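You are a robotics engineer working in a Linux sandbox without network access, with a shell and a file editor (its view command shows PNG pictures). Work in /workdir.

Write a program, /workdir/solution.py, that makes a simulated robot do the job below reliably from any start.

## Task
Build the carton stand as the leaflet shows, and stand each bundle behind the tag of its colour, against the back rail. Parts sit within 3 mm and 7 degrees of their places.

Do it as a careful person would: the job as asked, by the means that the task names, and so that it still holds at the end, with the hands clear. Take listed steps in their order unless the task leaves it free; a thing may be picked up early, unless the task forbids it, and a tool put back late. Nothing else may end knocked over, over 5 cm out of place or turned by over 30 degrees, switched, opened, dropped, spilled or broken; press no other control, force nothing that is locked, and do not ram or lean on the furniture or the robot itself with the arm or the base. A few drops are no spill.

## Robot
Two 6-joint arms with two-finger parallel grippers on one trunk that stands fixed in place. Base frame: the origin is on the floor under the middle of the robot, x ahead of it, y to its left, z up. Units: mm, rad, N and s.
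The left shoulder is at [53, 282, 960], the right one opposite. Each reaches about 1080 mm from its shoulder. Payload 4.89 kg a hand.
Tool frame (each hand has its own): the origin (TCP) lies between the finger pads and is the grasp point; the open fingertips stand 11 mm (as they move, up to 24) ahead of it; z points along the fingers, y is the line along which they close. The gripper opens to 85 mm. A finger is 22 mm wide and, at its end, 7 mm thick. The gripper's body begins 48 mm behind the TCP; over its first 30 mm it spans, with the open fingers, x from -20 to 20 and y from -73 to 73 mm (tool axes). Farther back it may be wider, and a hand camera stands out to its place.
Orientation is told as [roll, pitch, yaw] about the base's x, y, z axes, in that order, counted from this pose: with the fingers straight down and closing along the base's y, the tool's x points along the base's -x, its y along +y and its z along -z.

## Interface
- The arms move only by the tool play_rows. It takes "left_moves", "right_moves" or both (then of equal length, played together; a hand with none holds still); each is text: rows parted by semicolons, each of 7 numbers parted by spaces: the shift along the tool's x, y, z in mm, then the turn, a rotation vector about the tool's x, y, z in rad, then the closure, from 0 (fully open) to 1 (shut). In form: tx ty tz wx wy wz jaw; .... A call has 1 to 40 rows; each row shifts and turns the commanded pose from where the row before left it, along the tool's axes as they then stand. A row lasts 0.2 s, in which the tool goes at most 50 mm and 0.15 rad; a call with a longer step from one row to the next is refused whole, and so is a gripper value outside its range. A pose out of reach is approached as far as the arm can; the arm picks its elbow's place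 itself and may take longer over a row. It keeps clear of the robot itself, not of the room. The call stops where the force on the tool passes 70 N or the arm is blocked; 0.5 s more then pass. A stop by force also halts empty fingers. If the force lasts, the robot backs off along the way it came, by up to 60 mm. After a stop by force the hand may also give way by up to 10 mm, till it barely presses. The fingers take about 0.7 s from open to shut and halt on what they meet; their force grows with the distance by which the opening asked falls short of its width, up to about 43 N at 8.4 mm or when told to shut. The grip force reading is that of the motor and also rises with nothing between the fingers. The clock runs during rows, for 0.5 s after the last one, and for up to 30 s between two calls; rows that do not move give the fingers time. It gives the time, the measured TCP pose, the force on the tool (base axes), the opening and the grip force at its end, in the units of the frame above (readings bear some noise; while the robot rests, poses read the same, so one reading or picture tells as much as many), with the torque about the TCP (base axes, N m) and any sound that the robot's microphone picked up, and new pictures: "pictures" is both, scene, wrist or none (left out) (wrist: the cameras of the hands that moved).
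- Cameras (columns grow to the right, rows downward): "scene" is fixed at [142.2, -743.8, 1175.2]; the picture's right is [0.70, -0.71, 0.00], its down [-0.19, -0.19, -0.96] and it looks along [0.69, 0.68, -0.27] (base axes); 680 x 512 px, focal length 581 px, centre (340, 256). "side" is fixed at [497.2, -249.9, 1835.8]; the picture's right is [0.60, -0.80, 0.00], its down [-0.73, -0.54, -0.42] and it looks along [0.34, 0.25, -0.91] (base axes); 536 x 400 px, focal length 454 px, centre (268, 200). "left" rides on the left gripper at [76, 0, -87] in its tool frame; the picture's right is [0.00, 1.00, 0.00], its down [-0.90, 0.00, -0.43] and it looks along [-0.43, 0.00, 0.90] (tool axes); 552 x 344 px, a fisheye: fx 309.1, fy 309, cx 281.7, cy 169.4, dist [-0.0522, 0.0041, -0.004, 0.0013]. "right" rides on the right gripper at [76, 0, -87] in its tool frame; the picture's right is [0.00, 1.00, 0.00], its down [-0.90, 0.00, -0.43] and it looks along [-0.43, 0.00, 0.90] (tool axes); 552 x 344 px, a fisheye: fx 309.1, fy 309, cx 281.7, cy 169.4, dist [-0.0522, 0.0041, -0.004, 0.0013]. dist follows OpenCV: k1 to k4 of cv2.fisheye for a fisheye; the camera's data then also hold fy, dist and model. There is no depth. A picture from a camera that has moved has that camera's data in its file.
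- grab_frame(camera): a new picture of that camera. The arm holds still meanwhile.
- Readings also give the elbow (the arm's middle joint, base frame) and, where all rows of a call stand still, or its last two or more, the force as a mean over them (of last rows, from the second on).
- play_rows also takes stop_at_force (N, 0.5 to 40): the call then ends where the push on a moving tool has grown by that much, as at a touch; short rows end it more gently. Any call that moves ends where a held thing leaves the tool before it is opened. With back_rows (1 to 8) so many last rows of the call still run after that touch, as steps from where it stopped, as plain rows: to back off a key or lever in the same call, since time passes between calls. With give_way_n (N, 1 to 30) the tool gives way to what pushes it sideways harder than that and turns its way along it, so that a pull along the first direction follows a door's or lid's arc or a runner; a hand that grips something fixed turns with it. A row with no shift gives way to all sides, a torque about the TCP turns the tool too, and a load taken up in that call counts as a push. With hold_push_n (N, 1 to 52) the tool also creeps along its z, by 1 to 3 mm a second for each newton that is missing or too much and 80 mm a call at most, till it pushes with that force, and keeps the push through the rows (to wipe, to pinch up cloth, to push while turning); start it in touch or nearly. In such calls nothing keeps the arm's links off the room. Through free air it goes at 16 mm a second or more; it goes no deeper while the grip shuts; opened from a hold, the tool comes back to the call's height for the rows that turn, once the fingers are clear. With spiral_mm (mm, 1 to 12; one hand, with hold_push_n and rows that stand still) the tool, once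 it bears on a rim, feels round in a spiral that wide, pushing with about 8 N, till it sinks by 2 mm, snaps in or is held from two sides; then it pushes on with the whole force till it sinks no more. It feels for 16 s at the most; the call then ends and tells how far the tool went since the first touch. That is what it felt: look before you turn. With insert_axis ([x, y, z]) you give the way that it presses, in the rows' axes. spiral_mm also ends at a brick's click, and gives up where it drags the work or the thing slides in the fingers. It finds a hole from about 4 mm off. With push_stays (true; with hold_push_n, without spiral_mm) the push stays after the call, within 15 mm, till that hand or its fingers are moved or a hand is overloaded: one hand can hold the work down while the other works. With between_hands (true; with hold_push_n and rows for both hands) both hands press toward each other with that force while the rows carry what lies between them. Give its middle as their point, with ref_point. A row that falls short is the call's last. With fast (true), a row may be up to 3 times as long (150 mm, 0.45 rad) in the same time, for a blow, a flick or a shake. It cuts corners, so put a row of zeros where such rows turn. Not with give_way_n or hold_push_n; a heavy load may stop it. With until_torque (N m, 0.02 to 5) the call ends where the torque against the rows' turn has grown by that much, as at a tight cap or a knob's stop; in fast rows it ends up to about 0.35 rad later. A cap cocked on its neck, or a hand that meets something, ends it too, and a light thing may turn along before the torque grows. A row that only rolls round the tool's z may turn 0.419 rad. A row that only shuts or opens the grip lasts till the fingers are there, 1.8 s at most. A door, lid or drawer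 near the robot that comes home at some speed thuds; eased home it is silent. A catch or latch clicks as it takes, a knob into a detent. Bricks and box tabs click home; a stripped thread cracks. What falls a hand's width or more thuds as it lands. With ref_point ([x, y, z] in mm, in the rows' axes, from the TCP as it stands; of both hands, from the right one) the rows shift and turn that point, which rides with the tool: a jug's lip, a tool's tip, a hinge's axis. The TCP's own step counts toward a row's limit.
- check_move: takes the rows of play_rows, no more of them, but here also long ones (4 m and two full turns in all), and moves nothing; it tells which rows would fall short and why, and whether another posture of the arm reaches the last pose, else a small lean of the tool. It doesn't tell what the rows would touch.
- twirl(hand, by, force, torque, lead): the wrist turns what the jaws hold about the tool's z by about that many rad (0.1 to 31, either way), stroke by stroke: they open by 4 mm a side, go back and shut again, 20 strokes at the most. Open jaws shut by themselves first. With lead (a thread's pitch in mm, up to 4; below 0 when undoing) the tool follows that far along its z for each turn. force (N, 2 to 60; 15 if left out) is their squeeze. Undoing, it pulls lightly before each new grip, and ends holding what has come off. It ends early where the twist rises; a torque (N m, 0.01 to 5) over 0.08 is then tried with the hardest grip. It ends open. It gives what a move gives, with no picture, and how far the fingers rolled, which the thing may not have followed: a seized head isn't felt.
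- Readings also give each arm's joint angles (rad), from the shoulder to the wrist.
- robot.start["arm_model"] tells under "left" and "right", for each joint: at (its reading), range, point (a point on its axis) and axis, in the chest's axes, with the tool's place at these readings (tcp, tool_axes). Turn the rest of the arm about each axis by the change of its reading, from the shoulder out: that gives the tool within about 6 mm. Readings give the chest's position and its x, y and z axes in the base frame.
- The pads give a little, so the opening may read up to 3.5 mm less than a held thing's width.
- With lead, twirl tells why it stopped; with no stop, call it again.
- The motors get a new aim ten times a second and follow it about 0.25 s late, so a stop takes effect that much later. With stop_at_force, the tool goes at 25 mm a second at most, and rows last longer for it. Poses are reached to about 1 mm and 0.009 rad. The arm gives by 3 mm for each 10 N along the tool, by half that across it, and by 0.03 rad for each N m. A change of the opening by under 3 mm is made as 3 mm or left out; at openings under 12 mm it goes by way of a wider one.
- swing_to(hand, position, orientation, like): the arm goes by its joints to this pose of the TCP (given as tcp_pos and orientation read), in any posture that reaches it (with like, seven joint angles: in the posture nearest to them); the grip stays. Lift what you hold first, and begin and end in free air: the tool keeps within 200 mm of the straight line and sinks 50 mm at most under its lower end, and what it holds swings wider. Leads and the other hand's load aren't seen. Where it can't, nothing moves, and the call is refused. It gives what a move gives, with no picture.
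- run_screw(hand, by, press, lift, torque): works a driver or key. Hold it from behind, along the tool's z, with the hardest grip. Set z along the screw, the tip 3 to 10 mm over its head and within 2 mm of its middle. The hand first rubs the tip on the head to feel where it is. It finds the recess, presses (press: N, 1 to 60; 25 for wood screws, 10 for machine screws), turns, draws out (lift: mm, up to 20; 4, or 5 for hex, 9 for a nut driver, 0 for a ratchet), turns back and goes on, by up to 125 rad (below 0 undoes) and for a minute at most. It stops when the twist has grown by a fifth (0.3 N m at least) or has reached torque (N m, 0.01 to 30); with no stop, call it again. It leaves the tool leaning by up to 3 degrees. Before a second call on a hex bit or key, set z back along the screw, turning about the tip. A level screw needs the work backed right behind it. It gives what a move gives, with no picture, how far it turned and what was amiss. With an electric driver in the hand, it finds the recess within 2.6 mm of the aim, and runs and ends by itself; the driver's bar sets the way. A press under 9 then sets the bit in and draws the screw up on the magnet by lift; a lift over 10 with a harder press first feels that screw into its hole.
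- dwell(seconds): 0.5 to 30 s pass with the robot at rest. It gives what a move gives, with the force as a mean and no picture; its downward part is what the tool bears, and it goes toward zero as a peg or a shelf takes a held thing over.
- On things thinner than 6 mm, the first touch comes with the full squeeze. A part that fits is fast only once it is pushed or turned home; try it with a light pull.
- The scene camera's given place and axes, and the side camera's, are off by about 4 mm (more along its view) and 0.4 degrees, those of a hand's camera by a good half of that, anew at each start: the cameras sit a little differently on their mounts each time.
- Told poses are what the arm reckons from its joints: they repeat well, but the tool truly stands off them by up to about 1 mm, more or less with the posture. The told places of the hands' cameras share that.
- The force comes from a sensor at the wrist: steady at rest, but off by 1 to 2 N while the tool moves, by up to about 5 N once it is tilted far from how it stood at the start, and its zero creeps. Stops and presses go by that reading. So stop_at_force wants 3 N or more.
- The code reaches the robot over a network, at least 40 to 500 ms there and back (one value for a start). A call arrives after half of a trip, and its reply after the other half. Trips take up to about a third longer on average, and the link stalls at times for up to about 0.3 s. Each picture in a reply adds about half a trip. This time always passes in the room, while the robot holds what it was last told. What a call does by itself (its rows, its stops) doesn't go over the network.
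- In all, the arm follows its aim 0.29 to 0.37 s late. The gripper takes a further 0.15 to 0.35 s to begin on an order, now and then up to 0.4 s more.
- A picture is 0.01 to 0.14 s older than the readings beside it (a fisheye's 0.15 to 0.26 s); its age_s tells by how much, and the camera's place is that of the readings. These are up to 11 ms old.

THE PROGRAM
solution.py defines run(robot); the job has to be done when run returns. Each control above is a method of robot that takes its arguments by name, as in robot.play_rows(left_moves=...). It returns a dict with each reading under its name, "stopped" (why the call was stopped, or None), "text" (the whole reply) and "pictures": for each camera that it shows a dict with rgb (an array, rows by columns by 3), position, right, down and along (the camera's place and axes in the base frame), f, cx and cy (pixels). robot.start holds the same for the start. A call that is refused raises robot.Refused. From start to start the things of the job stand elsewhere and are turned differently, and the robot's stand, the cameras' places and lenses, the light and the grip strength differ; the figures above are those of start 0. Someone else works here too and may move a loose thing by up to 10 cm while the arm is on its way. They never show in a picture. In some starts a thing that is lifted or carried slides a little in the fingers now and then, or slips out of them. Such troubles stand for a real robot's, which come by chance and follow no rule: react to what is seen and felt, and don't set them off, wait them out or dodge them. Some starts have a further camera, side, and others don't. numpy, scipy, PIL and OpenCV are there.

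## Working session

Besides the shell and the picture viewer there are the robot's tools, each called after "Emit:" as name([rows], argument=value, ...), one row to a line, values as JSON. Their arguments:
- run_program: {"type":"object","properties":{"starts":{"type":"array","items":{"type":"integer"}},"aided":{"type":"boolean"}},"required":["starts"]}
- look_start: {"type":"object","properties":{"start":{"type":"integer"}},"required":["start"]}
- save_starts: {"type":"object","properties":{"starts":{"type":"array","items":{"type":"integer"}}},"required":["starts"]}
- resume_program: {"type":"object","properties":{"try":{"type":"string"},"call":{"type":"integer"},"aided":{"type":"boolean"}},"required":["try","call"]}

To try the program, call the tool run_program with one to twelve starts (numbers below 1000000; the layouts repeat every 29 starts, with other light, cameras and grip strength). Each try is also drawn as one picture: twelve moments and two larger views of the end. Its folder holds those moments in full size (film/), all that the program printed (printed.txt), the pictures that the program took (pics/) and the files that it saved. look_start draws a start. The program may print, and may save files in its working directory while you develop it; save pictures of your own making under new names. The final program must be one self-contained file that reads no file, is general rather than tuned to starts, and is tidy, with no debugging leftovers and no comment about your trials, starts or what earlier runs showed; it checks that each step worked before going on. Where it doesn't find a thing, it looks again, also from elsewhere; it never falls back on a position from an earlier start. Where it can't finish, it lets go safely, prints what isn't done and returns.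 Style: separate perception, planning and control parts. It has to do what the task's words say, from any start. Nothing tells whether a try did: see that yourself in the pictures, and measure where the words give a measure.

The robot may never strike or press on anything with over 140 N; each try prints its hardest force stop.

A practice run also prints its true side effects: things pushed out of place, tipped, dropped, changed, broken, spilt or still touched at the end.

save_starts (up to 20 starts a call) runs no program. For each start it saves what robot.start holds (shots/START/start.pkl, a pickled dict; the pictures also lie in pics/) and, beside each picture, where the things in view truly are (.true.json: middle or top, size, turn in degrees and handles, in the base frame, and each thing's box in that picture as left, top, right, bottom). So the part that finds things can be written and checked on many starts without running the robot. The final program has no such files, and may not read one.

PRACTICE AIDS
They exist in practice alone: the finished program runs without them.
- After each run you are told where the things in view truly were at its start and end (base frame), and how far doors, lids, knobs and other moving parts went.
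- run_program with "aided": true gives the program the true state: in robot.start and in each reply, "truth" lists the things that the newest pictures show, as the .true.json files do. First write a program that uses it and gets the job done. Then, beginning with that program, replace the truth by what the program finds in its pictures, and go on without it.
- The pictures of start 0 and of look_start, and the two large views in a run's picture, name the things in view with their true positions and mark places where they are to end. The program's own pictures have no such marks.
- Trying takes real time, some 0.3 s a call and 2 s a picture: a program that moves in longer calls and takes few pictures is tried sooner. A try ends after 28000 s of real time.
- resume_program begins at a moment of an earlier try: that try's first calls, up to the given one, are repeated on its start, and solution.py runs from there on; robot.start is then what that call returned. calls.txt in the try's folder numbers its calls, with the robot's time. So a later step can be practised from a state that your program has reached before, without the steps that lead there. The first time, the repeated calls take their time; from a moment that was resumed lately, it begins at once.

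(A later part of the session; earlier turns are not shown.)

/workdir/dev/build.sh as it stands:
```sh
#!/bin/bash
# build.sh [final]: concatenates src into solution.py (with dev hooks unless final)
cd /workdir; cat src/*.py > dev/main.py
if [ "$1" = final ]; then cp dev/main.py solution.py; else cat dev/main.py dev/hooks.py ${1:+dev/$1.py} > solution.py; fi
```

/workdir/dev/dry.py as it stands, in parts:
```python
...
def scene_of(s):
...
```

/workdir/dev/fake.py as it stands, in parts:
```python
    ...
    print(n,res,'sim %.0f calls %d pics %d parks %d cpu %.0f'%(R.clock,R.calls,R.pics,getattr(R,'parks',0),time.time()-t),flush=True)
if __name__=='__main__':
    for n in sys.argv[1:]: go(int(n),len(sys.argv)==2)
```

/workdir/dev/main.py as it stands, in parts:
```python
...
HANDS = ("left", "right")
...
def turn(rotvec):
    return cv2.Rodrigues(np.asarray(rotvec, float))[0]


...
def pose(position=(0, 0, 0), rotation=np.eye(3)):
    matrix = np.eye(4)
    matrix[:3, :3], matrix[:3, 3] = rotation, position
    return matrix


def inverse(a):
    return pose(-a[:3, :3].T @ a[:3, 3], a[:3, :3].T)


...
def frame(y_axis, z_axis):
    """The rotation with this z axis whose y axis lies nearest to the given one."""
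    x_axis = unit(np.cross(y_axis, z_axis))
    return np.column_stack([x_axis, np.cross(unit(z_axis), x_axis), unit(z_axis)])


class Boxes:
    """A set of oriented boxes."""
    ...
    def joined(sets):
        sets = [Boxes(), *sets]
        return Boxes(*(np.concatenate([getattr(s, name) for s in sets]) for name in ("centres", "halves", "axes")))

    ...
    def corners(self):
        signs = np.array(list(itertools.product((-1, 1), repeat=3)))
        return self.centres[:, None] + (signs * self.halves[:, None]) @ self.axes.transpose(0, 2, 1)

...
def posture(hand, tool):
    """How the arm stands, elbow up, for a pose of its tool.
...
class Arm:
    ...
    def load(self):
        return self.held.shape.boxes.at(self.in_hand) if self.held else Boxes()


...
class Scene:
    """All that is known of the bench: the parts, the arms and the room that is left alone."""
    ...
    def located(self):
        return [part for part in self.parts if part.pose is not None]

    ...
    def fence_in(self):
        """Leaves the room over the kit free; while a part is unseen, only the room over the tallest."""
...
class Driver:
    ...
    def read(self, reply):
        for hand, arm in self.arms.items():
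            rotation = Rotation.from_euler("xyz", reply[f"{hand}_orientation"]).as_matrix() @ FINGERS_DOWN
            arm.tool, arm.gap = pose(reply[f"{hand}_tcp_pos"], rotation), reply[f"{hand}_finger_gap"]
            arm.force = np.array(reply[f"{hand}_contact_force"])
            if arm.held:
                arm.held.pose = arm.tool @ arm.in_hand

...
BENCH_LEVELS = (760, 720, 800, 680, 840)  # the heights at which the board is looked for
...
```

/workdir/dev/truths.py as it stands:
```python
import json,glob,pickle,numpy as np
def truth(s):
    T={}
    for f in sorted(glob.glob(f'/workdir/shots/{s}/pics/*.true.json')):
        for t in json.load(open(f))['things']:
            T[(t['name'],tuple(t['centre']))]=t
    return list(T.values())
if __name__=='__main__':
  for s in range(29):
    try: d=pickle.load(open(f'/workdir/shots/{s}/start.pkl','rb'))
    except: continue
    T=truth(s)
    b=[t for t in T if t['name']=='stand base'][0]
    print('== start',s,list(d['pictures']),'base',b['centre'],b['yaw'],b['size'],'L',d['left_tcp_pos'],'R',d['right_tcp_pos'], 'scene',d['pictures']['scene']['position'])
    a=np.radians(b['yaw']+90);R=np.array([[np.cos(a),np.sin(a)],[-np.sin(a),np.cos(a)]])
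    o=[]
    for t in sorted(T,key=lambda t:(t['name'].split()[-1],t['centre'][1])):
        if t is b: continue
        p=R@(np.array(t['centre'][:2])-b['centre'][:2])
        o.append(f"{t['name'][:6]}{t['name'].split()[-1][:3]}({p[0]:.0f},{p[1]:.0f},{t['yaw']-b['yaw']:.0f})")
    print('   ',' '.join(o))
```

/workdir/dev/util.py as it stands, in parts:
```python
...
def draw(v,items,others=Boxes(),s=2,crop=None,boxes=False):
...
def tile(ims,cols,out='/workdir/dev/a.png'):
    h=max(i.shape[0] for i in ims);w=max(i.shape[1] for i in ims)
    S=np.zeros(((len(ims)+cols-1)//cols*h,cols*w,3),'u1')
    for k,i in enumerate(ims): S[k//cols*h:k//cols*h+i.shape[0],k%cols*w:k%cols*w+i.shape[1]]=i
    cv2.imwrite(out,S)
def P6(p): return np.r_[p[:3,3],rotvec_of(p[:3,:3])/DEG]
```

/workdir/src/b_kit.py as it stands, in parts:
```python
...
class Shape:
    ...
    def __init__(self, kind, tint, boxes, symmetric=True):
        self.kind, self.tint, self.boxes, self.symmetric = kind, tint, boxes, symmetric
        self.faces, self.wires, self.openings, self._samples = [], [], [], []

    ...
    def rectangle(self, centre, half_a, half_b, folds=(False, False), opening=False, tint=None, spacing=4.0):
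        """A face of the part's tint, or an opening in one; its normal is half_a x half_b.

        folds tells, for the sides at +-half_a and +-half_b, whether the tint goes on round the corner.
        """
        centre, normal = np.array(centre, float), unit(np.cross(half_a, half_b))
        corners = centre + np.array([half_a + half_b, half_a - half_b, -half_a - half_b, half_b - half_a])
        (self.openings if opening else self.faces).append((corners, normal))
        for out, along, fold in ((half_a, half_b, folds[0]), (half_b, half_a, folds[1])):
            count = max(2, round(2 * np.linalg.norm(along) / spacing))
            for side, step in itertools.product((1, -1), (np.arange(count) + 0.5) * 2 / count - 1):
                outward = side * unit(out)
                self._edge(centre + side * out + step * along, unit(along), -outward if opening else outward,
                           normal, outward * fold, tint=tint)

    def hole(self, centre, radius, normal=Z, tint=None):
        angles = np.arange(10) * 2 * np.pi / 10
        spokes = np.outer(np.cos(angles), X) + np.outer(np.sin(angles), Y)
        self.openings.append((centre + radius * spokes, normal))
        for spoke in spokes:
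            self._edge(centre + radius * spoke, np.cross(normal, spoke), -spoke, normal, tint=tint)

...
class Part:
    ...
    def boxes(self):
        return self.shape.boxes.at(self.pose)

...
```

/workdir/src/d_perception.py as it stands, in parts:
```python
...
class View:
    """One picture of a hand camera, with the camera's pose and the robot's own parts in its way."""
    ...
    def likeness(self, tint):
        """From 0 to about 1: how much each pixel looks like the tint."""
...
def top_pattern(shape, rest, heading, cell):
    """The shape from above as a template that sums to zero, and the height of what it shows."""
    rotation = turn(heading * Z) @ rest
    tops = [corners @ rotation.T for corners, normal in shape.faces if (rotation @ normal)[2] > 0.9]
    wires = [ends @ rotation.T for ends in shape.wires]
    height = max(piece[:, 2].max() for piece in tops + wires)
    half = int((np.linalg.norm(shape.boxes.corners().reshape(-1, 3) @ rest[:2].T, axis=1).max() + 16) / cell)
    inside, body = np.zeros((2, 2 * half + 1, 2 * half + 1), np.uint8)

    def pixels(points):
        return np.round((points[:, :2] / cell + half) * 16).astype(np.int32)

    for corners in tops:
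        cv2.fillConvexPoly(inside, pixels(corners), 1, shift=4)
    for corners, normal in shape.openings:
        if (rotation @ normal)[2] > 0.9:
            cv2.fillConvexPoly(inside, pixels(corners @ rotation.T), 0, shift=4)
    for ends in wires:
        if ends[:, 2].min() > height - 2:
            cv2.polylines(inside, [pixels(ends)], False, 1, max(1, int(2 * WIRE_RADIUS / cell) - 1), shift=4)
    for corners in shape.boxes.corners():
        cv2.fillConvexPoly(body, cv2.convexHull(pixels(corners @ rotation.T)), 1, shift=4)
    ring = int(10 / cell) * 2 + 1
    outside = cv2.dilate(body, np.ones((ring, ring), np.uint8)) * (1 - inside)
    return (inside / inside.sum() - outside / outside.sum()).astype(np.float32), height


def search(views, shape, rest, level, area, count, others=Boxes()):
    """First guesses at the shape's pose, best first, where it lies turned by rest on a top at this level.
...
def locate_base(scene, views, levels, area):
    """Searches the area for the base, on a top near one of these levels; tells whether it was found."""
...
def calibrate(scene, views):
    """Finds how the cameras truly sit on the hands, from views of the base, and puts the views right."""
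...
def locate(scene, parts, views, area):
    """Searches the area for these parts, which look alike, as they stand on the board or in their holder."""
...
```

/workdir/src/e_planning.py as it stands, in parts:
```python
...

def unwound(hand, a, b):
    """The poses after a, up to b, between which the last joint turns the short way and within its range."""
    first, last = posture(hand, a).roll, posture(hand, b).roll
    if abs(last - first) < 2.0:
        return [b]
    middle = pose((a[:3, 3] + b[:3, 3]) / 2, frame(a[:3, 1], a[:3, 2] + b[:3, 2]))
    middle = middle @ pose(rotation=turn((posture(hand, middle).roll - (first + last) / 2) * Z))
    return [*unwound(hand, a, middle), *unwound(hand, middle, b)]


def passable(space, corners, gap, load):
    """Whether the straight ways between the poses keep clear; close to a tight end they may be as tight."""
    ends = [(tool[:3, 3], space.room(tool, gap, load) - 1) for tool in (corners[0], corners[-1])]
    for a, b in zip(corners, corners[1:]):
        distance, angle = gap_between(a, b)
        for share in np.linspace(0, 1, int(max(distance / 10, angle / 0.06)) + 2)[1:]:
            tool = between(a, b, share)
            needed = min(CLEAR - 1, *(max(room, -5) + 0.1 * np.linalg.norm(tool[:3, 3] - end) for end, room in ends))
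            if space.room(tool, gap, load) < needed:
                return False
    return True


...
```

```bash
cd /workdir && python - <<'E'
s=open('src/e_planning.py').read()
a=s.index('def unwound');b=s.index('def passable')
s=s[:a]+'''def unwound(hand, a, b):
    """Poses after a, up to b, between which the last joint keeps within its range."""
    first, last = posture(hand, a).roll, posture(hand, b).roll
    if abs(last - first) < 2.6:
        return [b]
    middle = pose((a[:3, 3] + b[:3, 3]) / 2, frame(a[:3, 1], a[:3, 2] + b[:3, 2]))
    return [middle @ pose(rotation=turn(((first + last) / 2 - posture(hand, middle).roll) * Z)), b]


'''+s[b:]
open('src/e_planning.py','w').write(s)
E
dev/build.sh; wc -l src/*; cd dev; OMP_NUM_THREADS=1 python fake.py 0
```

```text
  147 src/a_geometry.py
  168 src/b_kit.py
  130 src/c_robot.py
  349 src/d_perception.py
  260 src/e_planning.py
   87 src/f_control.py
  221 src/g_job.py
 1362 total
  62 hoop 5        right cost  5.2 site [ 0.  0. 83.] w 6 tilt 30 roll   22/   5 str 792/678 room 9.2/5.1 open 24/17 lean 0 turn 0
   park left True
  92 hoop 4        right cost  5.0 site [ 0.  0. 83.] w 6 tilt 40 roll   23/   7 str 794/667 room 9.2/9.2 open 24/24 lean 0 turn 0
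 118 hoop 3        left  cost  4.2 site [ 0.  0. 83.] w 6 tilt 30 roll   -9/ -25 str 662/795 room 9.2/9.2 open 24/24 lean 0 turn 0
 150 hoop 2        left  cost  3.6 site [ 0.  0. 83.] w 6 tilt 20 roll   -6/ -22 str 683/796 room 9.2/9.2 open 24/24 lean 0 turn 0
 175 hoop 1        left  cost  3.1 site [ 0.  0. 83.] w 6 tilt 20 roll   -3/ -19 str 672/770 room 9.2/9.2 open 24/24 lean 0 turn 0
 203 back rail     right cost 28.2 site [  0. -65.  21.] w18 tilt 20 roll   92/  92 str 592/808 room 6.9/4.3 open 36/29 lean 14 turn 14
   park left True
 239 green tag     left  cost  3.0 site [ 0.  0. 41.] w 6 tilt  0 roll   78/  67 str 664/741 room 9.0/9.0 open 24/24 lean 0 turn 0
 270 blue tag      left  cost  3.0 site [ 0.  0. 41.] w 6 tilt  0 roll   88/  64 str 624/770 room 9.0/9.0 open 24/24 lean 0 turn 0
 299 orange tag    right cost  3.0 site [ 0.  0. 41.] w 6 tilt  0 roll  -66/ -79 str 779/691 room 9.0/9.0 open 24/24 lean 0 turn 0
   park left True
 339 red tag       left  cost  3.5 site [ 0. -0. 41.] w 6 tilt 20 roll   89/  61 str 617/778 room 9.0/8.9 open 24/24 lean 0 turn 0
 371 red bundle    right cost  2.8 site [  0.   0. 123.] w34 tilt 10 roll   -9/   7 str 703/759 room 9.0/9.0 open 52/52 lean 0 turn 0
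 411 orange bundle right cost  9.0 site [  0.   0. 115.] w34 tilt 10 roll   -0/  10 str 712/782 room 9.0/2.0 open 52/39 lean 0 turn 0
 442 blue bundle   right cost  8.2 site [-15.   0.  97.] w34 tilt 10 roll  -14/  13 str 685/792 room 9.0/2.0 open 52/39 lean 0 turn 0
 477 green bundle  right cost  9.8 site [-15.   0.  93.] w34 tilt 20 roll   -5/  16 str 642/782 room 9.0/2.0 open 52/39 lean 0 turn 0
   park left True
   park right True
0 ok sim 521 calls 174 pics 83 parks 5 cpu 13
```

```bash
cd /workdir; cd dev; cp main.py /tmp/main_snapshot.py; (OMP_NUM_THREADS=1 nohup python fake.py $(seq 1 28) > /tmp/f1.txt 2>&1 &)
```

```text
(no output)
```

Emit:
run_program(starts=[0])

```text
start 0: the program ran to its end; ended at 25 s after 12 calls; force stops 0; side effects: none; picture: runs/007_start0/film.png
truly, at the start (base frame, mm): stand base middle [898.0, -81.0, 778.0], turned -88.0 degrees; wire hoop middle [905.0, 279.0, 805.0], turned -88.0 degrees; wire hoop middle [907.0, 234.0, 805.0], turned -88.0 degrees; wire hoop middle [909.0, 189.0, 805.0], turned -88.0 degrees; wire hoop middle [910.0, 144.0, 805.0], turned -88.0 degrees; wire hoop middle [912.0, 99.0, 805.0], turned -88.0 degrees; back rail middle [733.0, -87.0, 772.0], turned -88.0 degrees; green size tag middle [780.0, 152.0, 787.0], turned -88.0 degrees; green-banded bundle middle [897.0, -323.0, 808.0], turned -88.0 degrees; blue size tag middle [775.0, 280.0, 787.0], turned -88.0 degrees; blue-banded bundle middle [901.0, -455.0, 813.0], turned -88.0 degrees; orange size tag middle [782.0, 88.0, 787.0], turned -88.0 degrees; orange-banded bundle middle [894.0, -257.0, 819.0], turned -88.0 degrees; red size tag middle [778.0, 216.0, 787.0], turned -88.0 degrees; red-banded bundle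 middle [899.0, -389.0, 826.0], turned -88.0 degrees; tag holder middle [779.0, 184.0, 767.0], turned -88.0 degrees
truly, at the end (base frame, mm): stand base middle [898.0, -81.0, 778.0], turned -88.0 degrees; wire hoop middle [905.0, 279.0, 805.0], turned -88.0 degrees; wire hoop middle [907.0, 234.0, 805.0], turned -88.0 degrees; wire hoop middle [909.0, 189.0, 805.0], turned -88.0 degrees; wire hoop middle [910.0, 144.0, 805.0], turned -88.0 degrees; wire hoop middle [912.0, 99.0, 805.0], turned -88.0 degrees; back rail middle [733.0, -87.0, 772.0], turned -88.0 degrees; green size tag middle [780.0, 152.0, 787.0], turned -88.0 degrees; green-banded bundle middle [897.0, -323.0, 808.0], turned -88.0 degrees; blue size tag middle [775.0, 280.0, 787.0], turned -88.0 degrees; blue-banded bundle middle [901.0, -455.0, 813.0], turned -88.0 degrees; orange size tag middle [782.0, 88.0, 787.0], turned -88.0 degrees; orange-banded bundle middle [894.0, -257.0, 819.0], turned -88.0 degrees; red size tag middle [778.0, 216.0, 787.0], turned -88.0 degrees; red-banded bundle middle [899.0, -389.0, 826.0], turned -88.0 degrees
w [2, 4, 6] sup 0.13 n 762 moved [ 3.13  1.09  1.05 -0.36  0.55 -1.03] sd [0.74 0.73 0.99 0.23 0.22 0.26]
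[  6    10s]    fit base yellow [2, 4, 6] sup 0.14 n 762 moved [ 1.47 -0.81 -0.72 -0.1  -0.08 -0.26] sd [0.69 0.68 0.95 0.22 0.22 0.24]
[  6    10s]    fit base yellow [2, 4, 6] sup 0.21 n 766 moved [ 3.22 -3.66 -4.11  0.05  0.11 -2.07] sd [0.63 0.61 0.8  0.17 0.18 0.17]
[  6    10s]    fit base yellow [2, 4, 6] sup 0.16 n 768 moved [ 3.42 -4.02 -4.39 -0.01  0.03 -1.98] sd [0.66 0.75 0.99 0.2  0.21 0.19]
[  6    10s]    fit base yellow [2, 4, 6] sup 0.18 n 767 moved [ 4.24 -5.16 -6.04  0.07 -0.18 -2.02] sd [0.63 0.65 0.91 0.22 0.2  0.19]
[  6    10s]    fit base yellow [2, 4, 6] sup 0.15 n 765 moved [-0.18  0.25  6.55 -0.21  0.   -2.79] sd [1.09 0.76 3.35 0.28 0.28 0.21]
[  6    10s]    fit base yellow [2, 4, 6] sup 0.13 n 765 moved [-1.32  2.43  4.21  0.   -0.02 -0.05] sd [0.99 0.87 2.92 0.28 0.28 0.21]
[  6    10s]    fit base yellow [2, 4, 6] sup 0.10 n 766 moved [-2.79 -1.37  0.21  0.    0.07 -0.65] sd [0.82 0.7  1.39 0.27 0.27 0.32]
[  6    10s]    fit base yellow [2, 4, 6] sup 0.03 n 768 moved [ 1.86  2.63  1.95 -0.    0.02  0.22] sd [3.83 1.07 3.56 0.29 0.28 0.52]
[  6    10s]    fit base yellow [2, 4, 6] sup 0.10 n 767 moved [-3.14  1.45  2.76  0.01  0.02 -0.18] sd [0.85 0.74 1.68 0.27 0.27 0.34]
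[  6    10s]    fit base yellow [2, 4, 6] sup 0.18 n 757 moved [ 3.1   5.49 -0.34 -0.52  0.25  2.01] sd [0.58 0.57 0.74 0.23 0.22 0.18]
[  6    10s]    fit base yellow [2, 4, 6] sup 0.18 n 758 moved [ 1.66  0.55  0.29 -0.31 -0.01 -0.11] sd [0.58 0.58 0.76 0.23 0.22 0.18]
[  6    10s]    fit base yellow [2, 4, 6] sup 0.12 n 762 moved [ 1.42  0.14 -0.22 -0.35 -0.07 -0.11] sd [0.67 0.64 0.87 0.23 0.24 0.25]
[  6    10s]    fit base yellow [2, 4, 6] sup 0.12 n 763 moved [ 0.01  0.71  1.29 -0.31 -0.16  0.1 ] sd [0.67 0.64 0.8  0.23 0.22 0.23]
[  6    10s]    fit base yellow [2, 4, 6] sup 0.17 n 763 moved [ 0.78  0.92  0.81 -0.27  0.03  0.04] sd [0.61 0.59 0.75 0.22 0.21 0.19]
[  7    15s]    play right 13  at [ 521.3    0.9 1119.4] err [ 0.72  0.9  -0.05 -0.   -0.07  0.  ] F [0.2 0.1 0.4] gap 85.3 0.1  
[  9    20s]    play right 14  at [ 519.9 -399.4 1119.8] err [-0.68  0.6   0.35  0.11 -0.07  0.03] F [0.4 0.8 0.3] gap 85.3 0.0  
[ 11    24s]    play left 9  at [ 520.4  400.3 1119.1] err [-0.18  0.3  -0.35 -0.   -0.01 -0.11] F [-0.3 -0.5 -0.1] gap 85.3 0.0  
[ 12    24s] TROUBLE the base was not found
Stopped: the base was not found
[ 12    24s] END cpu 7
```

```bash
cd /workdir && ls runs/007_start0 runs/007_start0/pics; head -20 runs/007_start0/printed.txt | cut -c1-200; cat runs/007_start0/calls.txt | cut -c1-150; cat > dev/replay.py <<'E'
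from util import *
class Run:
    def __init__(s,name):
        s.dir=glob.glob(f'/workdir/runs/{name}*')[0];s.snaps=pickle.load(open(s.dir+'/snaps.pkl','rb'))
    def scene(s,n):
        d=s.snaps[n];sc=Scene()
        for h,(t,g,f) in d['arms'].items(): sc.arms[h].tool,sc.arms[h].gap,sc.arms[h].camera_fix=t,g,f
        for p in sc.parts:
            p.pose,p.level,p.seat,h=d['parts'][p.name];p.holder=Boxes(*h)
        if sc.base.pose is not None: sc.fence_in()
        return sc
    def file(s,n): return f"{s.dir}/pics/{n:03d}_{s.snaps[n]['hand']}.png"
    def view(s,n,fix_from=None):
        sc=s.scene(n);h=s.snaps[n]['hand'];f=s.file(n)
        if fix_from: sc.arms[h].camera_fix=s.snaps[fix_from]['arms'][h][2]
        d=json.load(open(f[:-4]+'.json'));d['rgb']=cv2.imread(f)[...,::-1].copy()
        v=View(d,sc.arms[h],sc.arms.values());v.n=n;return v
    def show(s,ns,cols=2,scale=1.5,at=None):
        ims=[]
        for n in ns:
            sc=s.scene(at or n);v=s.view(n)
            im=draw(v,[(p.shape,p.pose) for p in sc.located()],Boxes.joined(p.holder for p in sc.parts),s=scale)
            cv2.putText(im,str(n)+v.hand,(4,16),0,.6,(0,255,255),1);ims.append(im)
        tile(ims,cols)
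def part(sc,name): return [p for p in sc.parts if p.name==name][0]
if __name__=='__main__':
    r=Run(sys.argv[1]);ns=list(map(int,sys.argv[2:]));r.show(ns,2 if len(ns)<=4 else 3,1.5 if len(ns)<=4 else 1)
E
cd dev; python replay.py 007 2 4 6 8
```

```text
runs/007_start0:
calls.txt
film
film.png
pics
printed.txt
snaps.pkl
solution.py

runs/007_start0/pics:
000_left.json
000_left.png
000_right.json
000_right.png
000_scene.json
000_scene.png
000_side.json
000_side.png
002_right.json
002_right.png
005_right.json
005_right.png
007_left.json
007_left.png
010_right.json
010_right.png
013_right.json
013_right.png
015_left.json
015_left.png
[  1     3s]    play right 10  at [ 720.6    0.  1119.7] err [0.02 0.   0.25 0.11 0.1  0.14] F [0.3 0.  0. ] gap 85.3 0.0  
[  2     3s]    fit base yellow [2] sup 0.30 n 255 moved [ 8.59 -1.27 -6.57  0.    0.03 -2.81] sd [0.84 0.84 1.24 0.28 0.27 0.19]
[  2     3s]    fit base yellow [2] sup 0.30 n 255 moved [-0.11 -0.04 -0.08  0.01  0.02 -0.  ] sd [0.84 0.84 1.24 0.28 0.27 0.19]
[  2     3s]    fit base yellow [2] sup 0.24 n 256 moved [ 0.08 -0.02 -0.14 -0.01  0.02  0.05] sd [0.86 0.85 1.24 0.28 0.27 0.2 ]
[  2     3s]    fit base yellow [2] sup 0.23 n 256 moved [ 0.08 -0.02 -0.04 -0.    0.01  0.05] sd [0.86 0.85 1.25 0.28 0.27 0.2 ]
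[  2     3s]    fit base yellow [2] sup 0.24 n 256 moved [ 0.09 -0.05 -0.12 -0.01  0.02  0.03] sd [0.86 0.84 1.24 0.28 0.27 0.2 ]
[  2     3s]    fit base yellow [2] sup 0.20 n 255 moved [-2.54  7.55  5.26  0.01  0.01 -2.75] sd [1.13 1.54 2.39 0.28 0.28 0.27]
[  2     3s]    fit base yellow [2] sup 0.20 n 255 moved [-0.01 -0.01  0.01  0.01  0.02 -0.01] sd [1.13 1.55 2.4  0.28 0.28 0.26]
[  2     3s]    fit base yellow [2] sup 0.12 n 256 moved [-4.22  2.46  4.97  0.   -0.    0.09] sd [1.43 1.3  2.26 0.27 0.27 0.34]
[  2     3s]    fit base yellow [2] sup 0.09 n 256 moved [-0.04 -0.02 -0.02  0.01  0.01  0.03] sd [18.05 10.68 21.51  0.28  0.28  0.43]
[  2     3s]    fit base yellow [2] sup 0.12 n 256 moved [-3.86  2.07  4.38  0.02 -0.01  0.1 ] sd [1.56 1.45 2.55 0.27 0.27 0.37]
[  2     3s]    fit base yellow [2] sup 0.24 n 254 moved [ 9.43 -0.91 -7.07 -0.09 -0.05 -2.31] sd [0.96 0.98 1.36 0.26 0.24 0.27]
[  2     3s]    fit base yellow [2] sup 0.23 n 254 moved [-0.75  0.15  0.36  0.09 -0.04 -0.48] sd [0.88 0.95 1.27 0.26 0.23 0.23]
[  2     3s]    fit base yellow [2] sup 0.24 n 256 moved [-0.96  0.58  1.    0.07  0.06 -0.51] sd [0.97 1.17 1.61 0.26 0.27 0.23]
[  2     3s]    fit base yellow [2] sup 0.24 n 256 moved [-0.76  0.21  0.49  0.09 -0.02 -0.49] sd [0.88 0.93 1.24 0.25 0.23 0.22]
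[  2     3s]    fit base yellow [2] sup 0.33 n 256 moved [ 0.29 -1.48 -1.98  0.15 -0.28 -0.49] sd [0.83 0.79 1.06 0.25 0.21 0.19]
[  2     3s]    fit base yellow [2] sup 0.18 n 255 moved [-0.33  3.26 -1.78  0.    0.   -2.72] sd [ 7.82 13.32 25.75  0.28  0.28  0.3 ]
[  2     3s]    fit base yellow [2] sup 0.18 n 255 moved [ 0.   -0.01  0.01  0.    0.01 -0.01] sd [ 7.81 13.32 25.75  0.28  0.28  0.3 ]
[  2     3s]    fit base yellow [2] sup 0.13 n 256 moved [-2.7   1.76  3.78  0.02 -0.01  0.1 ] sd [1.51 1.56 3.2  0.28 0.28 0.46]
[  2     3s]    fit base yellow [2] sup 0.07 n 256 moved [ 0.   -0.01  0.   -0.    0.    0.04] sd [29.98 14.08 26.53  0.29  0.29  0.57]
1 3.0 s play_rows
2 3.2 s grab_frame
3 6.8 s play_rows
4 7.0 s grab_frame
5 9.9 s play_rows
6 10.1 s grab_frame
7 14.7 s play_rows
8 14.9 s grab_frame
9 20.0 s play_rows
10 20.1 s grab_frame
11 24.4 s play_rows
12 24.6 s grab_frameTraceback (most recent call last):
  File "/workdir/dev/replay.py", line 27, in <module>
    r=Run(sys.argv[1]);ns=list(map(int,sys.argv[2:]));r.show(ns,2 if len(ns)<=4 else 3,1.5 if len(ns)<=4 else 1)
                                                      ~~~~~~^^^^^^^^^^^^^^^^^^^^^^^^^^^^^^^^^^^^^^^^^^^^^^^^^^^^
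  File "/workdir/dev/replay.py", line 21, in show
    sc=s.scene(at or n);v=s.view(n)
                          ~~~~~~^^^
  File "/workdir/dev/replay.py", line 16, in view
    d=json.load(open(f[:-4]+'.json'));d['rgb']=cv2.imread(f)[...,::-1].copy()
                ~~~~^^^^^^^^^^^^^^^^
FileNotFoundError: [Errno 2] No such file or directory: '/workdir/runs/007_start0/pics/004_right.json'
```

View /workdir/dev/a.png

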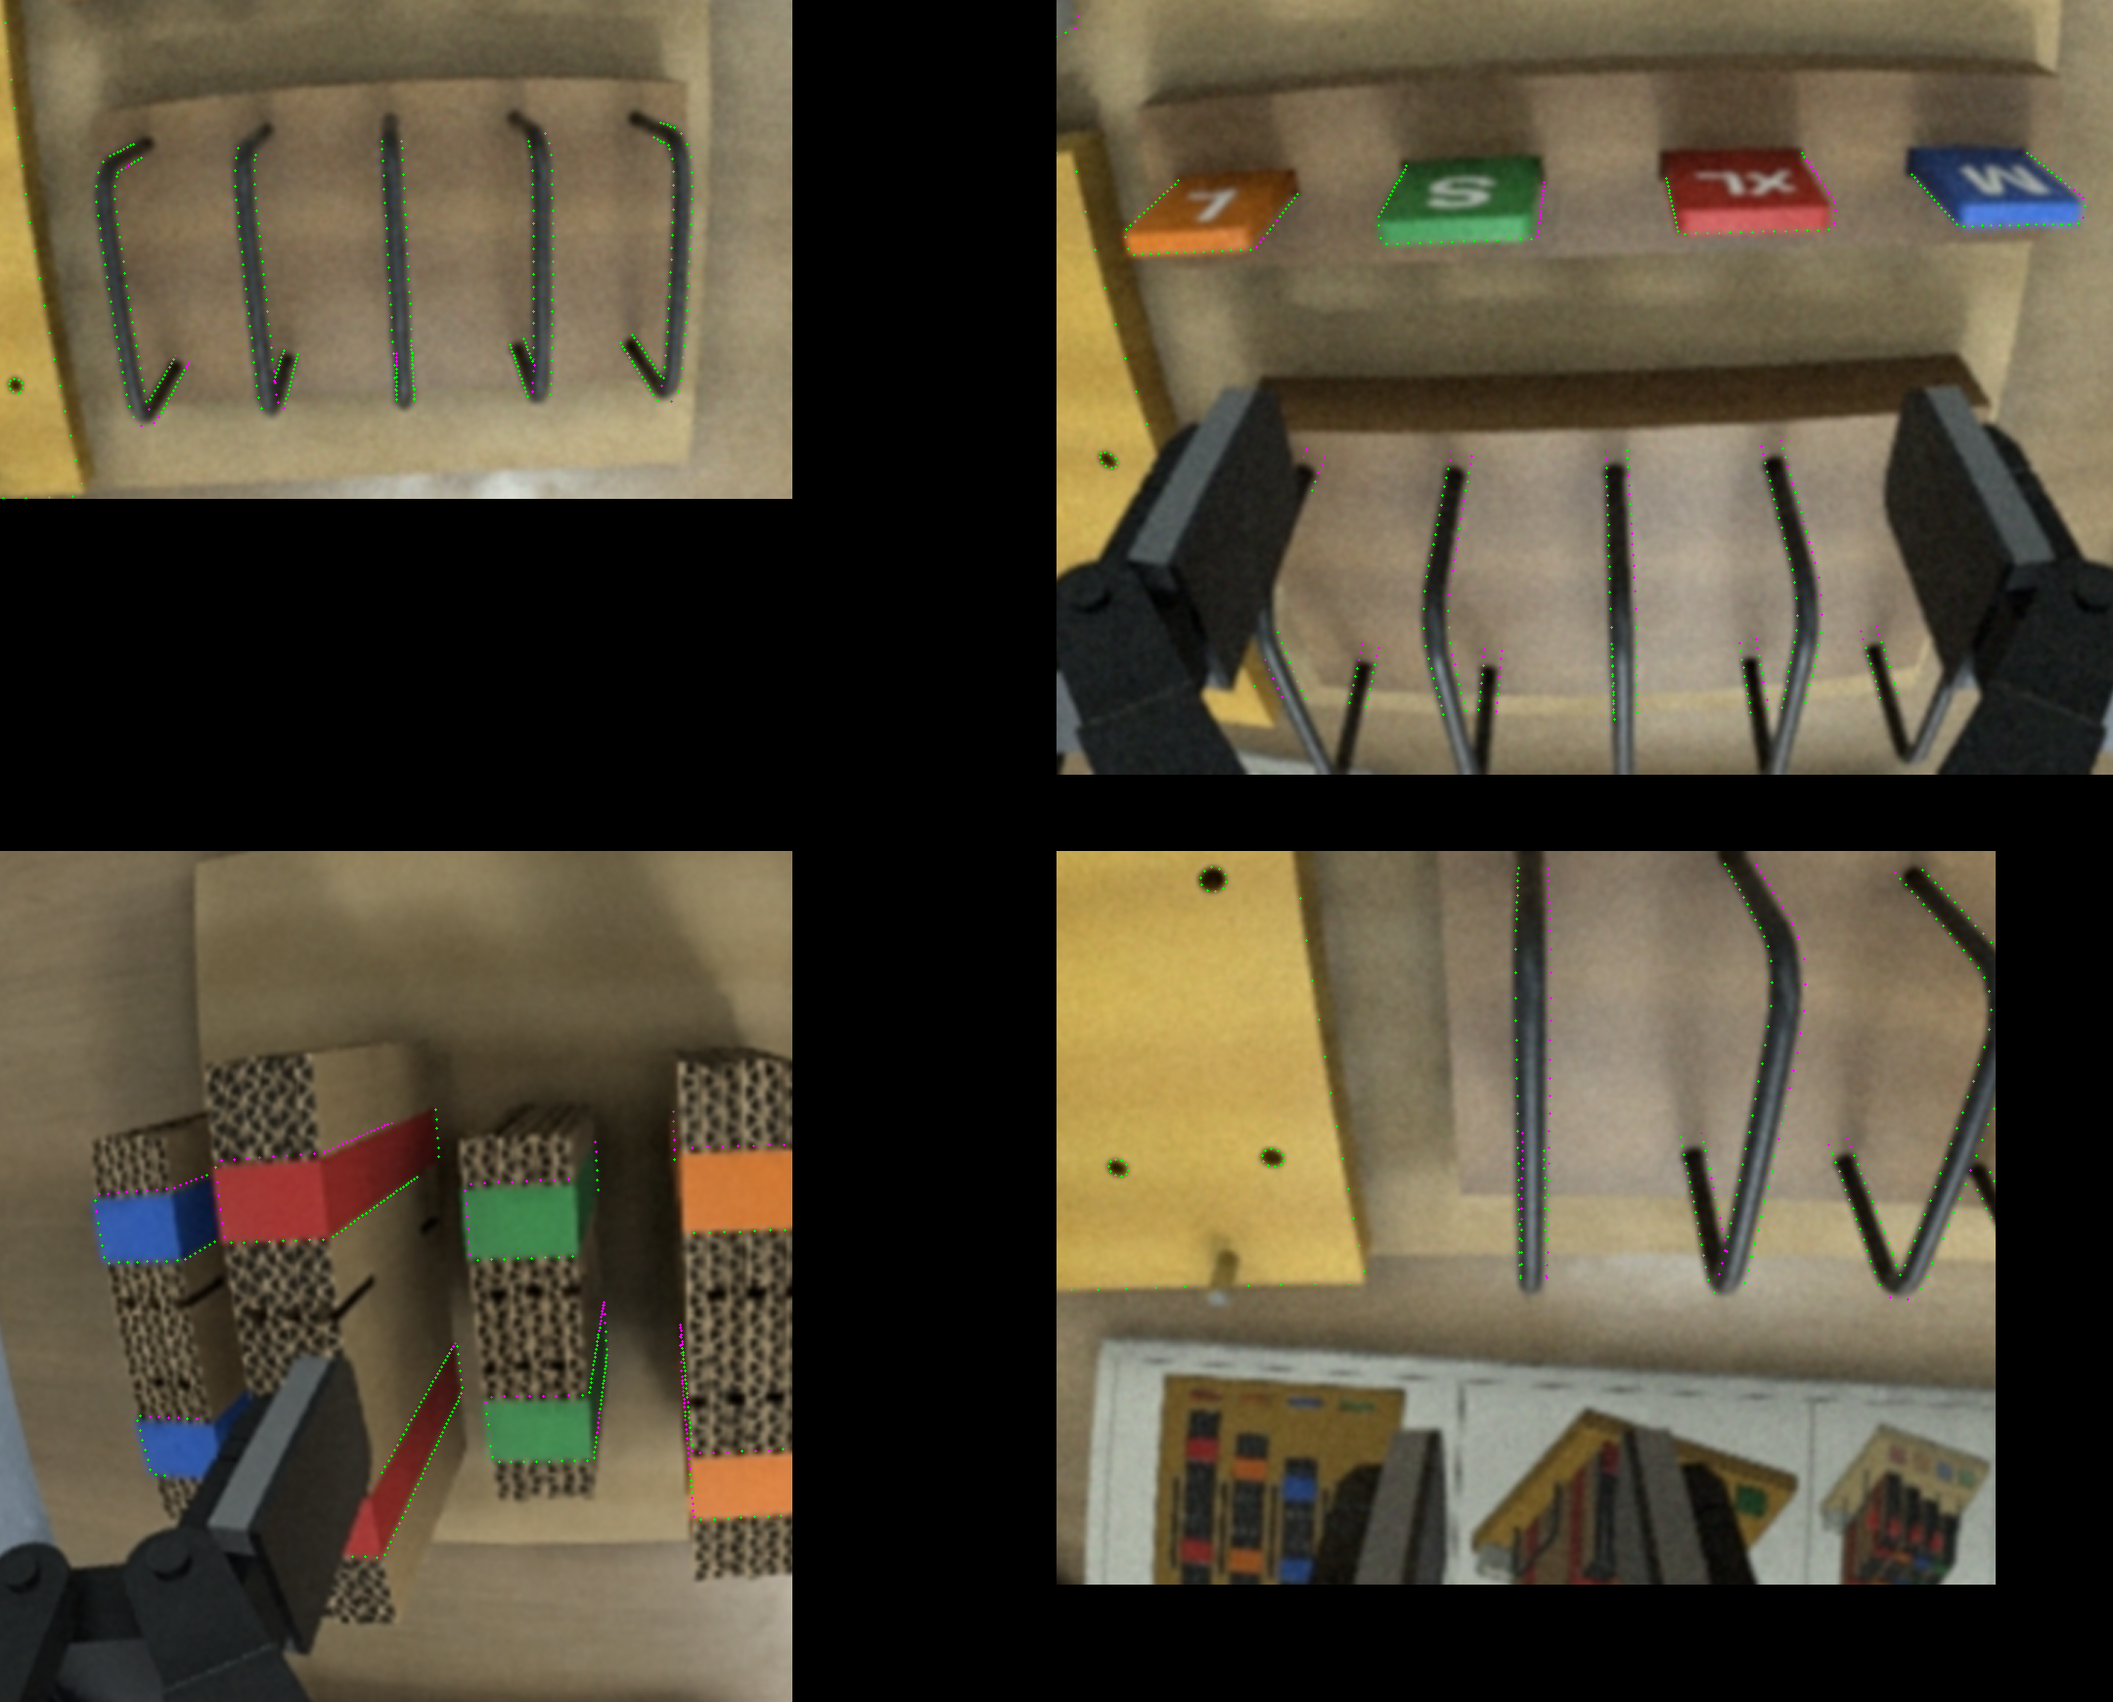

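```bash
cd /workdir/dev && python - <<'E'
s=open('replay.py').read()
s=s.replace('''    def file(s,n): return f"{s.dir}/pics/{n:03d}_{s.snaps[n]['hand']}.png"''','''    def file(s,n):
        fs=sorted(f for f in glob.glob(s.dir+'/pics/*.png') if '/000_' not in f and f.endswith(('left.png','right.png')))
        return fs[len(fs)-len(s.snaps)+sorted(s.snaps).index(n)]''')
open('replay.py','w').write(s)
E
cat > t3.py <<'E'
from replay import *
r=Run('007');sc=r.scene(2);v=r.view(2)
for L in (760,):
    g=search([v],sc.base.shape,np.eye(3),L,(500,1100,-600,600),3);print([P6(x) for x in g])
im=np.hstack([np.clip(v.rgb,0,255).astype('u1')[...,::-1],cv2.cvtColor((v.likeness('yellow')*255).astype('u1'),8)])
cv2.imwrite('a.png',im)
E
python t3.py
```

```text
[array([860., -80., 782.,   0.,   0.,   5.]), array([888., -80., 782.,   0.,   0.,   5.]), array([848., -84., 782.,   0.,   0.,   5.])]
```

View /workdir/dev/a.png

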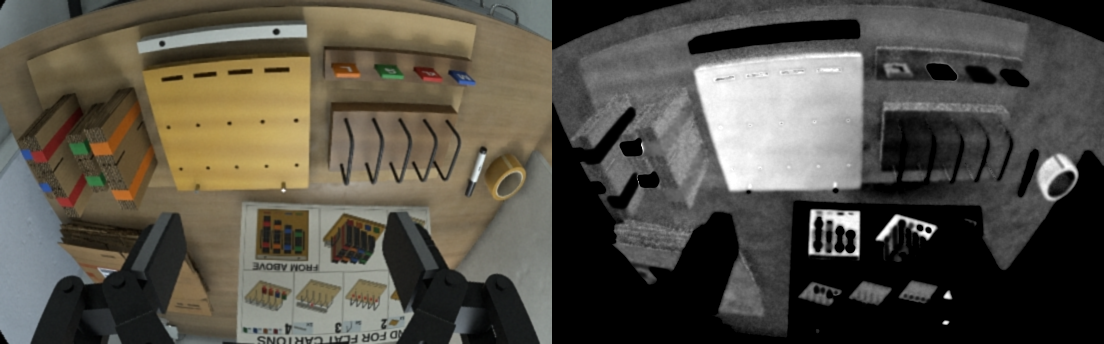

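```bash
cd /workdir && python - <<'E'
s=open('src/d_perception.py').read()
s=s.replace('''    for corners, normal in shape.openings:
        if (rotation @ normal)[2] > 0.9:
            cv2.fillConvexPoly(inside, pixels(corners @ rotation.T), 0, shift=4)
''','')
s=s.replace('''    half = int((np.linalg.norm(shape.boxes.corners().reshape(-1, 3) @ rest[:2].T, axis=1).max() + 16) / cell)
''','''    rim = 50 if shape.kind == "base" else 10
    half = int((np.linalg.norm(shape.boxes.corners().reshape(-1, 3) @ rest[:2].T, axis=1).max() + 1.5 * rim) / cell)
''').replace("ring = int(10 / cell) * 2 + 1","ring = int(rim / cell) * 2 + 1")
open('src/d_perception.py','w').write(s)
s=open('src/b_kit.py').read()
s=s.replace("self.faces, self.wires, self.openings, self._samples = [], [], [], []","self.faces, self.wires, self._samples = [], [], []")
s=s.replace("        (self.openings if opening else self.faces).append((corners, normal))\n","        if not opening:\n            self.faces.append((corners, normal))\n")
s=s.replace("        self.openings.append((centre + radius * spokes, normal))\n","")
open('src/b_kit.py','w').write(s)
E
dev/build.sh; cd dev; cat > t3.py <<'E'
from replay import *
from dry import scene_of
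r=Run('007');sc=r.scene(2);v=r.view(2)
t=time.time();print(locate_base(sc,[v],BENCH_LEVELS,(500,1100,-600,600)),P6(sc.base.pose),time.time()-t)
vs=[r.view(n) for n in (2,4,6,8,10,12)]
calibrate(sc,vs);print(P6(sc.base.pose),sc.base.level)
x,y,z=sc.base.pose[:3,3]
for g in [[p] for p in (*sc.bundles,sc.rail)]+[sc.hoops]+[[t] for t in sc.tags]:
    t=time.time();locate(sc,g,vs,(x-330,x+230,y-560,y+560))
    for p in g: print(p.name,None if p.pose is None else P6(p.pose),'%.1f'%(time.time()-t))
# start pictures of all layouts
for s in range(29):
    d=pickle.load(open(f'/workdir/shots/{s}/start.pkl','rb'));sc=Scene();tr=scene_of(s)
    for h,a in sc.arms.items(): a.tool=tr.arms[h].tool
    vs=[View(d['pictures'][h],sc.arms[h],sc.arms.values()) for h in HANDS]
    ok=locate_base(sc,vs,BENCH_LEVELS[:1],(500,1100,-600,600))
    print(s,ok,P6(inverse(tr.base.pose)@sc.base.pose) if ok else '')
E
OMP_NUM_THREADS=1 python t3.py; cat /tmp/f1.txt
```

```text
True [897.38 -80.24 775.13  -0.     0.     2.19] 0.46022820472717285
[898.02 -81.63 778.83   0.     0.     2.02] 756.8267647928222
green bundle None 0.4
blue bundle None 0.4
orange bundle [ 894.1  -257.08  756.83   -0.     -0.      1.5 ] 0.4
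red bundle [ 898.73 -388.84  756.83   -0.      0.      1.99] 0.4
back rail [733.43 -87.12 756.83   0.     0.     2.05] 0.4
hoop 1 [909.63 143.64 760.63   0.     0.     1.96] 0.7
hoop 2 [908.09 188.68 760.63   0.     0.     1.98] 0.7
hoop 3 [911.25  98.76 760.63  -0.     0.     1.92] 0.7
hoop 4 [906.43 233.56 760.63   0.     0.     1.96] 0.7
hoop 5 [904.56 278.33 760.63  -0.     0.     2.04] 0.7
green tag [779.68 151.52 760.83  -0.     0.     1.04] 0.4
blue tag [775.24 279.31 760.83  -0.     0.     0.19] 0.4
orange tag [781.74  87.55 760.83   0.     0.     2.58] 0.4
red tag [777.36 215.32 760.83   0.     0.     0.6 ] 0.4
0 True [-2.53 -0.03 -0.4  -0.    0.    0.07]
1 True [-2.83  0.    0.3  -0.    0.   -0.1 ]
2 False 
3 True [-0.43 -2.77 -3.02 -0.   -0.   -0.69]
4 True [ 0.83  1.24 -0.08 -0.   -0.    0.09]
5 True [-1.42 -1.09 -0.07 -0.    0.   -0.13]
6 True [ 0.5  -3.29  2.44 -0.    0.    0.04]
7 True [-0.48 -2.94 -3.85 -0.    0.   -0.13]
8 True [-2.02 -2.9  -0.32 -0.    0.    0.02]
9 True [-2.41 -1.31 -3.19 -0.   -0.   -0.21]
10 True [-0.98  0.5  -5.39  0.   -0.    0.  ]
11 True [-2.76  0.6   3.64  0.   -0.    0.36]
12 False 
13 False 
14 False 
15 True [-1.21 -0.75  1.07 -0.   -0.   -0.18]
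16 True [ 0.01  1.08  3.39 -0.    0.   -0.07]
17 True [-1.74  1.7  -0.37  0.   -0.    0.05]
18 True [ 1.59 -0.86 -1.95  0.   -0.    0.07]
19 True [-0.42 -1.5   1.85  0.   -0.   -0.26]
20 True [ 1.6  -1.41 -5.97  0.   -0.    0.24]
21 True [ 1.42 -3.61 -1.1  -0.   -0.   -0.27]
22 False 
23 False 
24 False 
25 True [-1.07 -2.69 -1.51  0.   -0.   -0.18]
26 True [-1.54 -0.2   3.5   0.    0.    0.16]
27 False 
28 False 
1 ok sim 529 calls 174 pics 83 parks 4 cpu 15
2 ok sim 527 calls 174 pics 83 parks 5 cpu 15
3 ok sim 536 calls 174 pics 83 parks 6 cpu 17
4 ok sim 517 calls 174 pics 83 parks 5 cpu 14
5 ok sim 550 calls 175 pics 83 parks 6 cpu 16
6 ok sim 530 calls 175 pics 83 parks 6 cpu 18
7 TROUBLE the right arm has no clear way after ['red bundle'] sim 421 calls 143 pics 69 parks 3 cpu 15
```

Emit:
run_program(starts=[0])

```text
start 0: the program ran to its end; ended at 144 s after 60 calls; force stops 0; side effects: none; picture: runs/008_start0/film.png
truly, at the start (base frame, mm): stand base middle [898.0, -81.0, 778.0], turned -88.0 degrees; wire hoop middle [905.0, 279.0, 805.0], turned -88.0 degrees; wire hoop middle [907.0, 234.0, 805.0], turned -88.0 degrees; wire hoop middle [909.0, 189.0, 805.0], turned -88.0 degrees; wire hoop middle [910.0, 144.0, 805.0], turned -88.0 degrees; wire hoop middle [912.0, 99.0, 805.0], turned -88.0 degrees; back rail middle [733.0, -87.0, 772.0], turned -88.0 degrees; green size tag middle [780.0, 152.0, 787.0], turned -88.0 degrees; green-banded bundle middle [897.0, -323.0, 808.0], turned -88.0 degrees; blue size tag middle [775.0, 280.0, 787.0], turned -88.0 degrees; blue-banded bundle middle [901.0, -455.0, 813.0], turned -88.0 degrees; orange size tag middle [782.0, 88.0, 787.0], turned -88.0 degrees; orange-banded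 bundle middle [894.0, -257.0, 819.0], turned -88.0 degrees; red size tag middle [778.0, 216.0, 787.0], turned -88.0 degrees; red-banded bundle middle [899.0, -389.0, 826.0], turned -88.0 degrees; tag holder middle [779.0, 184.0, 767.0], turned -88.0 degrees
truly, at the end (base frame, mm): stand base middle [898.0, -81.0, 778.0], turned -88.0 degrees; wire hoop middle [905.0, 279.0, 805.0], turned -88.0 degrees; wire hoop middle [907.0, 234.0, 805.0], turned -88.0 degrees; wire hoop middle [909.0, 189.0, 805.0], turned -88.0 degrees; wire hoop middle [910.0, 144.0, 805.0], turned -88.0 degrees; wire hoop middle [927.0, -186.0, 803.0], turned -88.0 degrees; back rail middle [733.0, -87.0, 772.0], turned -88.0 degrees; green size tag middle [780.0, 152.0, 787.0], turned -88.0 degrees; green-banded bundle middle [897.0, -323.0, 808.0], turned -88.0 degrees; blue size tag middle [775.0, 280.0, 787.0], turned -88.0 degrees; blue-banded bundle middle [901.0, -455.0, 813.0], turned -88.0 degrees; orange size tag middle [782.0, 88.0, 787.0], turned -88.0 degrees; orange-banded bundle middle [894.0, -257.0, 819.0], turned -88.0 degrees; red size tag middle [778.0, 216.0, 787.0], turned -88.0 degrees; red-banded bundle middle [899.0, -389.0, 826.0], turned -88.0 degrees; hoop holder middle [909.0, 189.0, 773.0], turned -88.0 degrees
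d): the force on the tool changed by as much as was asked; the commanded pose now lies on the row's lin 
[ 49   126s]    play right 3 {'hold_push_n': 10, 'spiral_mm': 4, 'insert_axis': [0.5371039212546371, -0.011808839360359896, 0.8434334171028878]} at [ 917.6 -188.   854.4] err [ -2.4   -3.3  -21.9    0.61  -0.89  -1.63] F [0.4 0.7 2. ] gap 5.9 41.4 stopped in row 3 (right hand): it sank and bears again, or is held from two sides; the commanded pose is now the measured one ['the right tool went since the first touch: [-2.5, -3.8, -21.8]']
[ 50   128s]    play right 3  at [ 917.6 -187.9  854.4] err [0.  0.1 0.  0.  0.  0. ] F [0.2 0.8 0.6] gap 16.7 0.0  
[ 51   131s]    play right 8  at [ 893.  -188.6  897.3] err [ 0.39  0.25 -0.4   0.    0.    0.  ] F [0.1 0.3 0. ] gap 16.7 0.1  
[ 53   131s]    fit base yellow [52, 53] sup 1.00 n 168 moved [ 0.18 -0.23  0.23  0.03  0.08 -0.07] sd [0.61 0.61 0.51 0.12 0.13 0.13]
[ 53   131s]    fit hoop dark [52, 53] sup 0.97 n 80 moved [-0.58  0.12  2.38  2.49 -0.68  0.07] sd [3.06 0.67 2.26 0.25 3.03 0.19]
[ 53   131s] SEAT hoop 1 [-0.6   0.4   2.24  2.43 -0.84  0.14] base [897.94 -81.74 781.16   0.     0.     1.92]
[ 53   131s] PLAN hoop 1        right cost  5.4 site [ 0.  0. 83.] w 6 tilt 21 roll    5/  18 str 706/789 room 3.7/9.2 open 13/24 lean 0 cpu 13
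[ 54   134s]    play right 5  at [ 901.9 -191.3  905.3] err [-0.4   0.04 -0.07 -0.18  0.08 -0.02] F [-0.1  0.4  0. ] gap 16.7 0.1  
[ 55   135s]    play right 3  at [ 901.9 -191.3  905.2] err [-0.24  0.02 -0.14 -0.11 -0.01 -0.01] F [-0.2  0.3 -0.2] gap 12.7 0.1  
[ 56   139s]    play left 16  at [904.4 164.  902. ] err [-0.14  0.44 -0.14  0.06 -0.05  0.12] F [-1.1 -1.5  0.1] gap 85.3 0.1  
[ 57   139s]    fit hoop dark [57] sup 0.84 n 82 moved [-8.5  -3.01 -0.3   0.63 -0.02 -0.17] sd [2.75 0.75 0.96 0.27 0.34 0.18]
[ 57   139s] PLAN hoop 1        right cost  4.2 site [ 0.  0. 83.] w 6 tilt 20 roll    5/  18 str 704/789 room 5.7/9.2 open 17/24 lean 0 cpu 13
[ 58   142s]    play right 5  at [ 896.4 -188.5  905.4] err [ 0.73 -0.31  0.01  0.11  0.01  0.16] F [-0.2 -0.2  0.1] gap 12.7 0.1  
[ 59   144s]    play right 3  at [ 896.  -188.1  905.2] err [ 0.04  0.21 -0.19  0.06  0.    0.1 ] F [ 0.3  0.1 -0.1] gap 16.7 0.0  
[ 60   144s]    fit hoop dark [60] sup 0.68 n 87 moved [-4.   -0.52  0.07 -0.04 -0.03 -0.52] sd [4.05 0.74 0.98 0.28 0.34 0.21]
[ 60   144s] TROUBLE the hoop 1 is no longer where it was
Stopped: the hoop 1 is no longer where it was
[ 60   144s] END cpu 14
```

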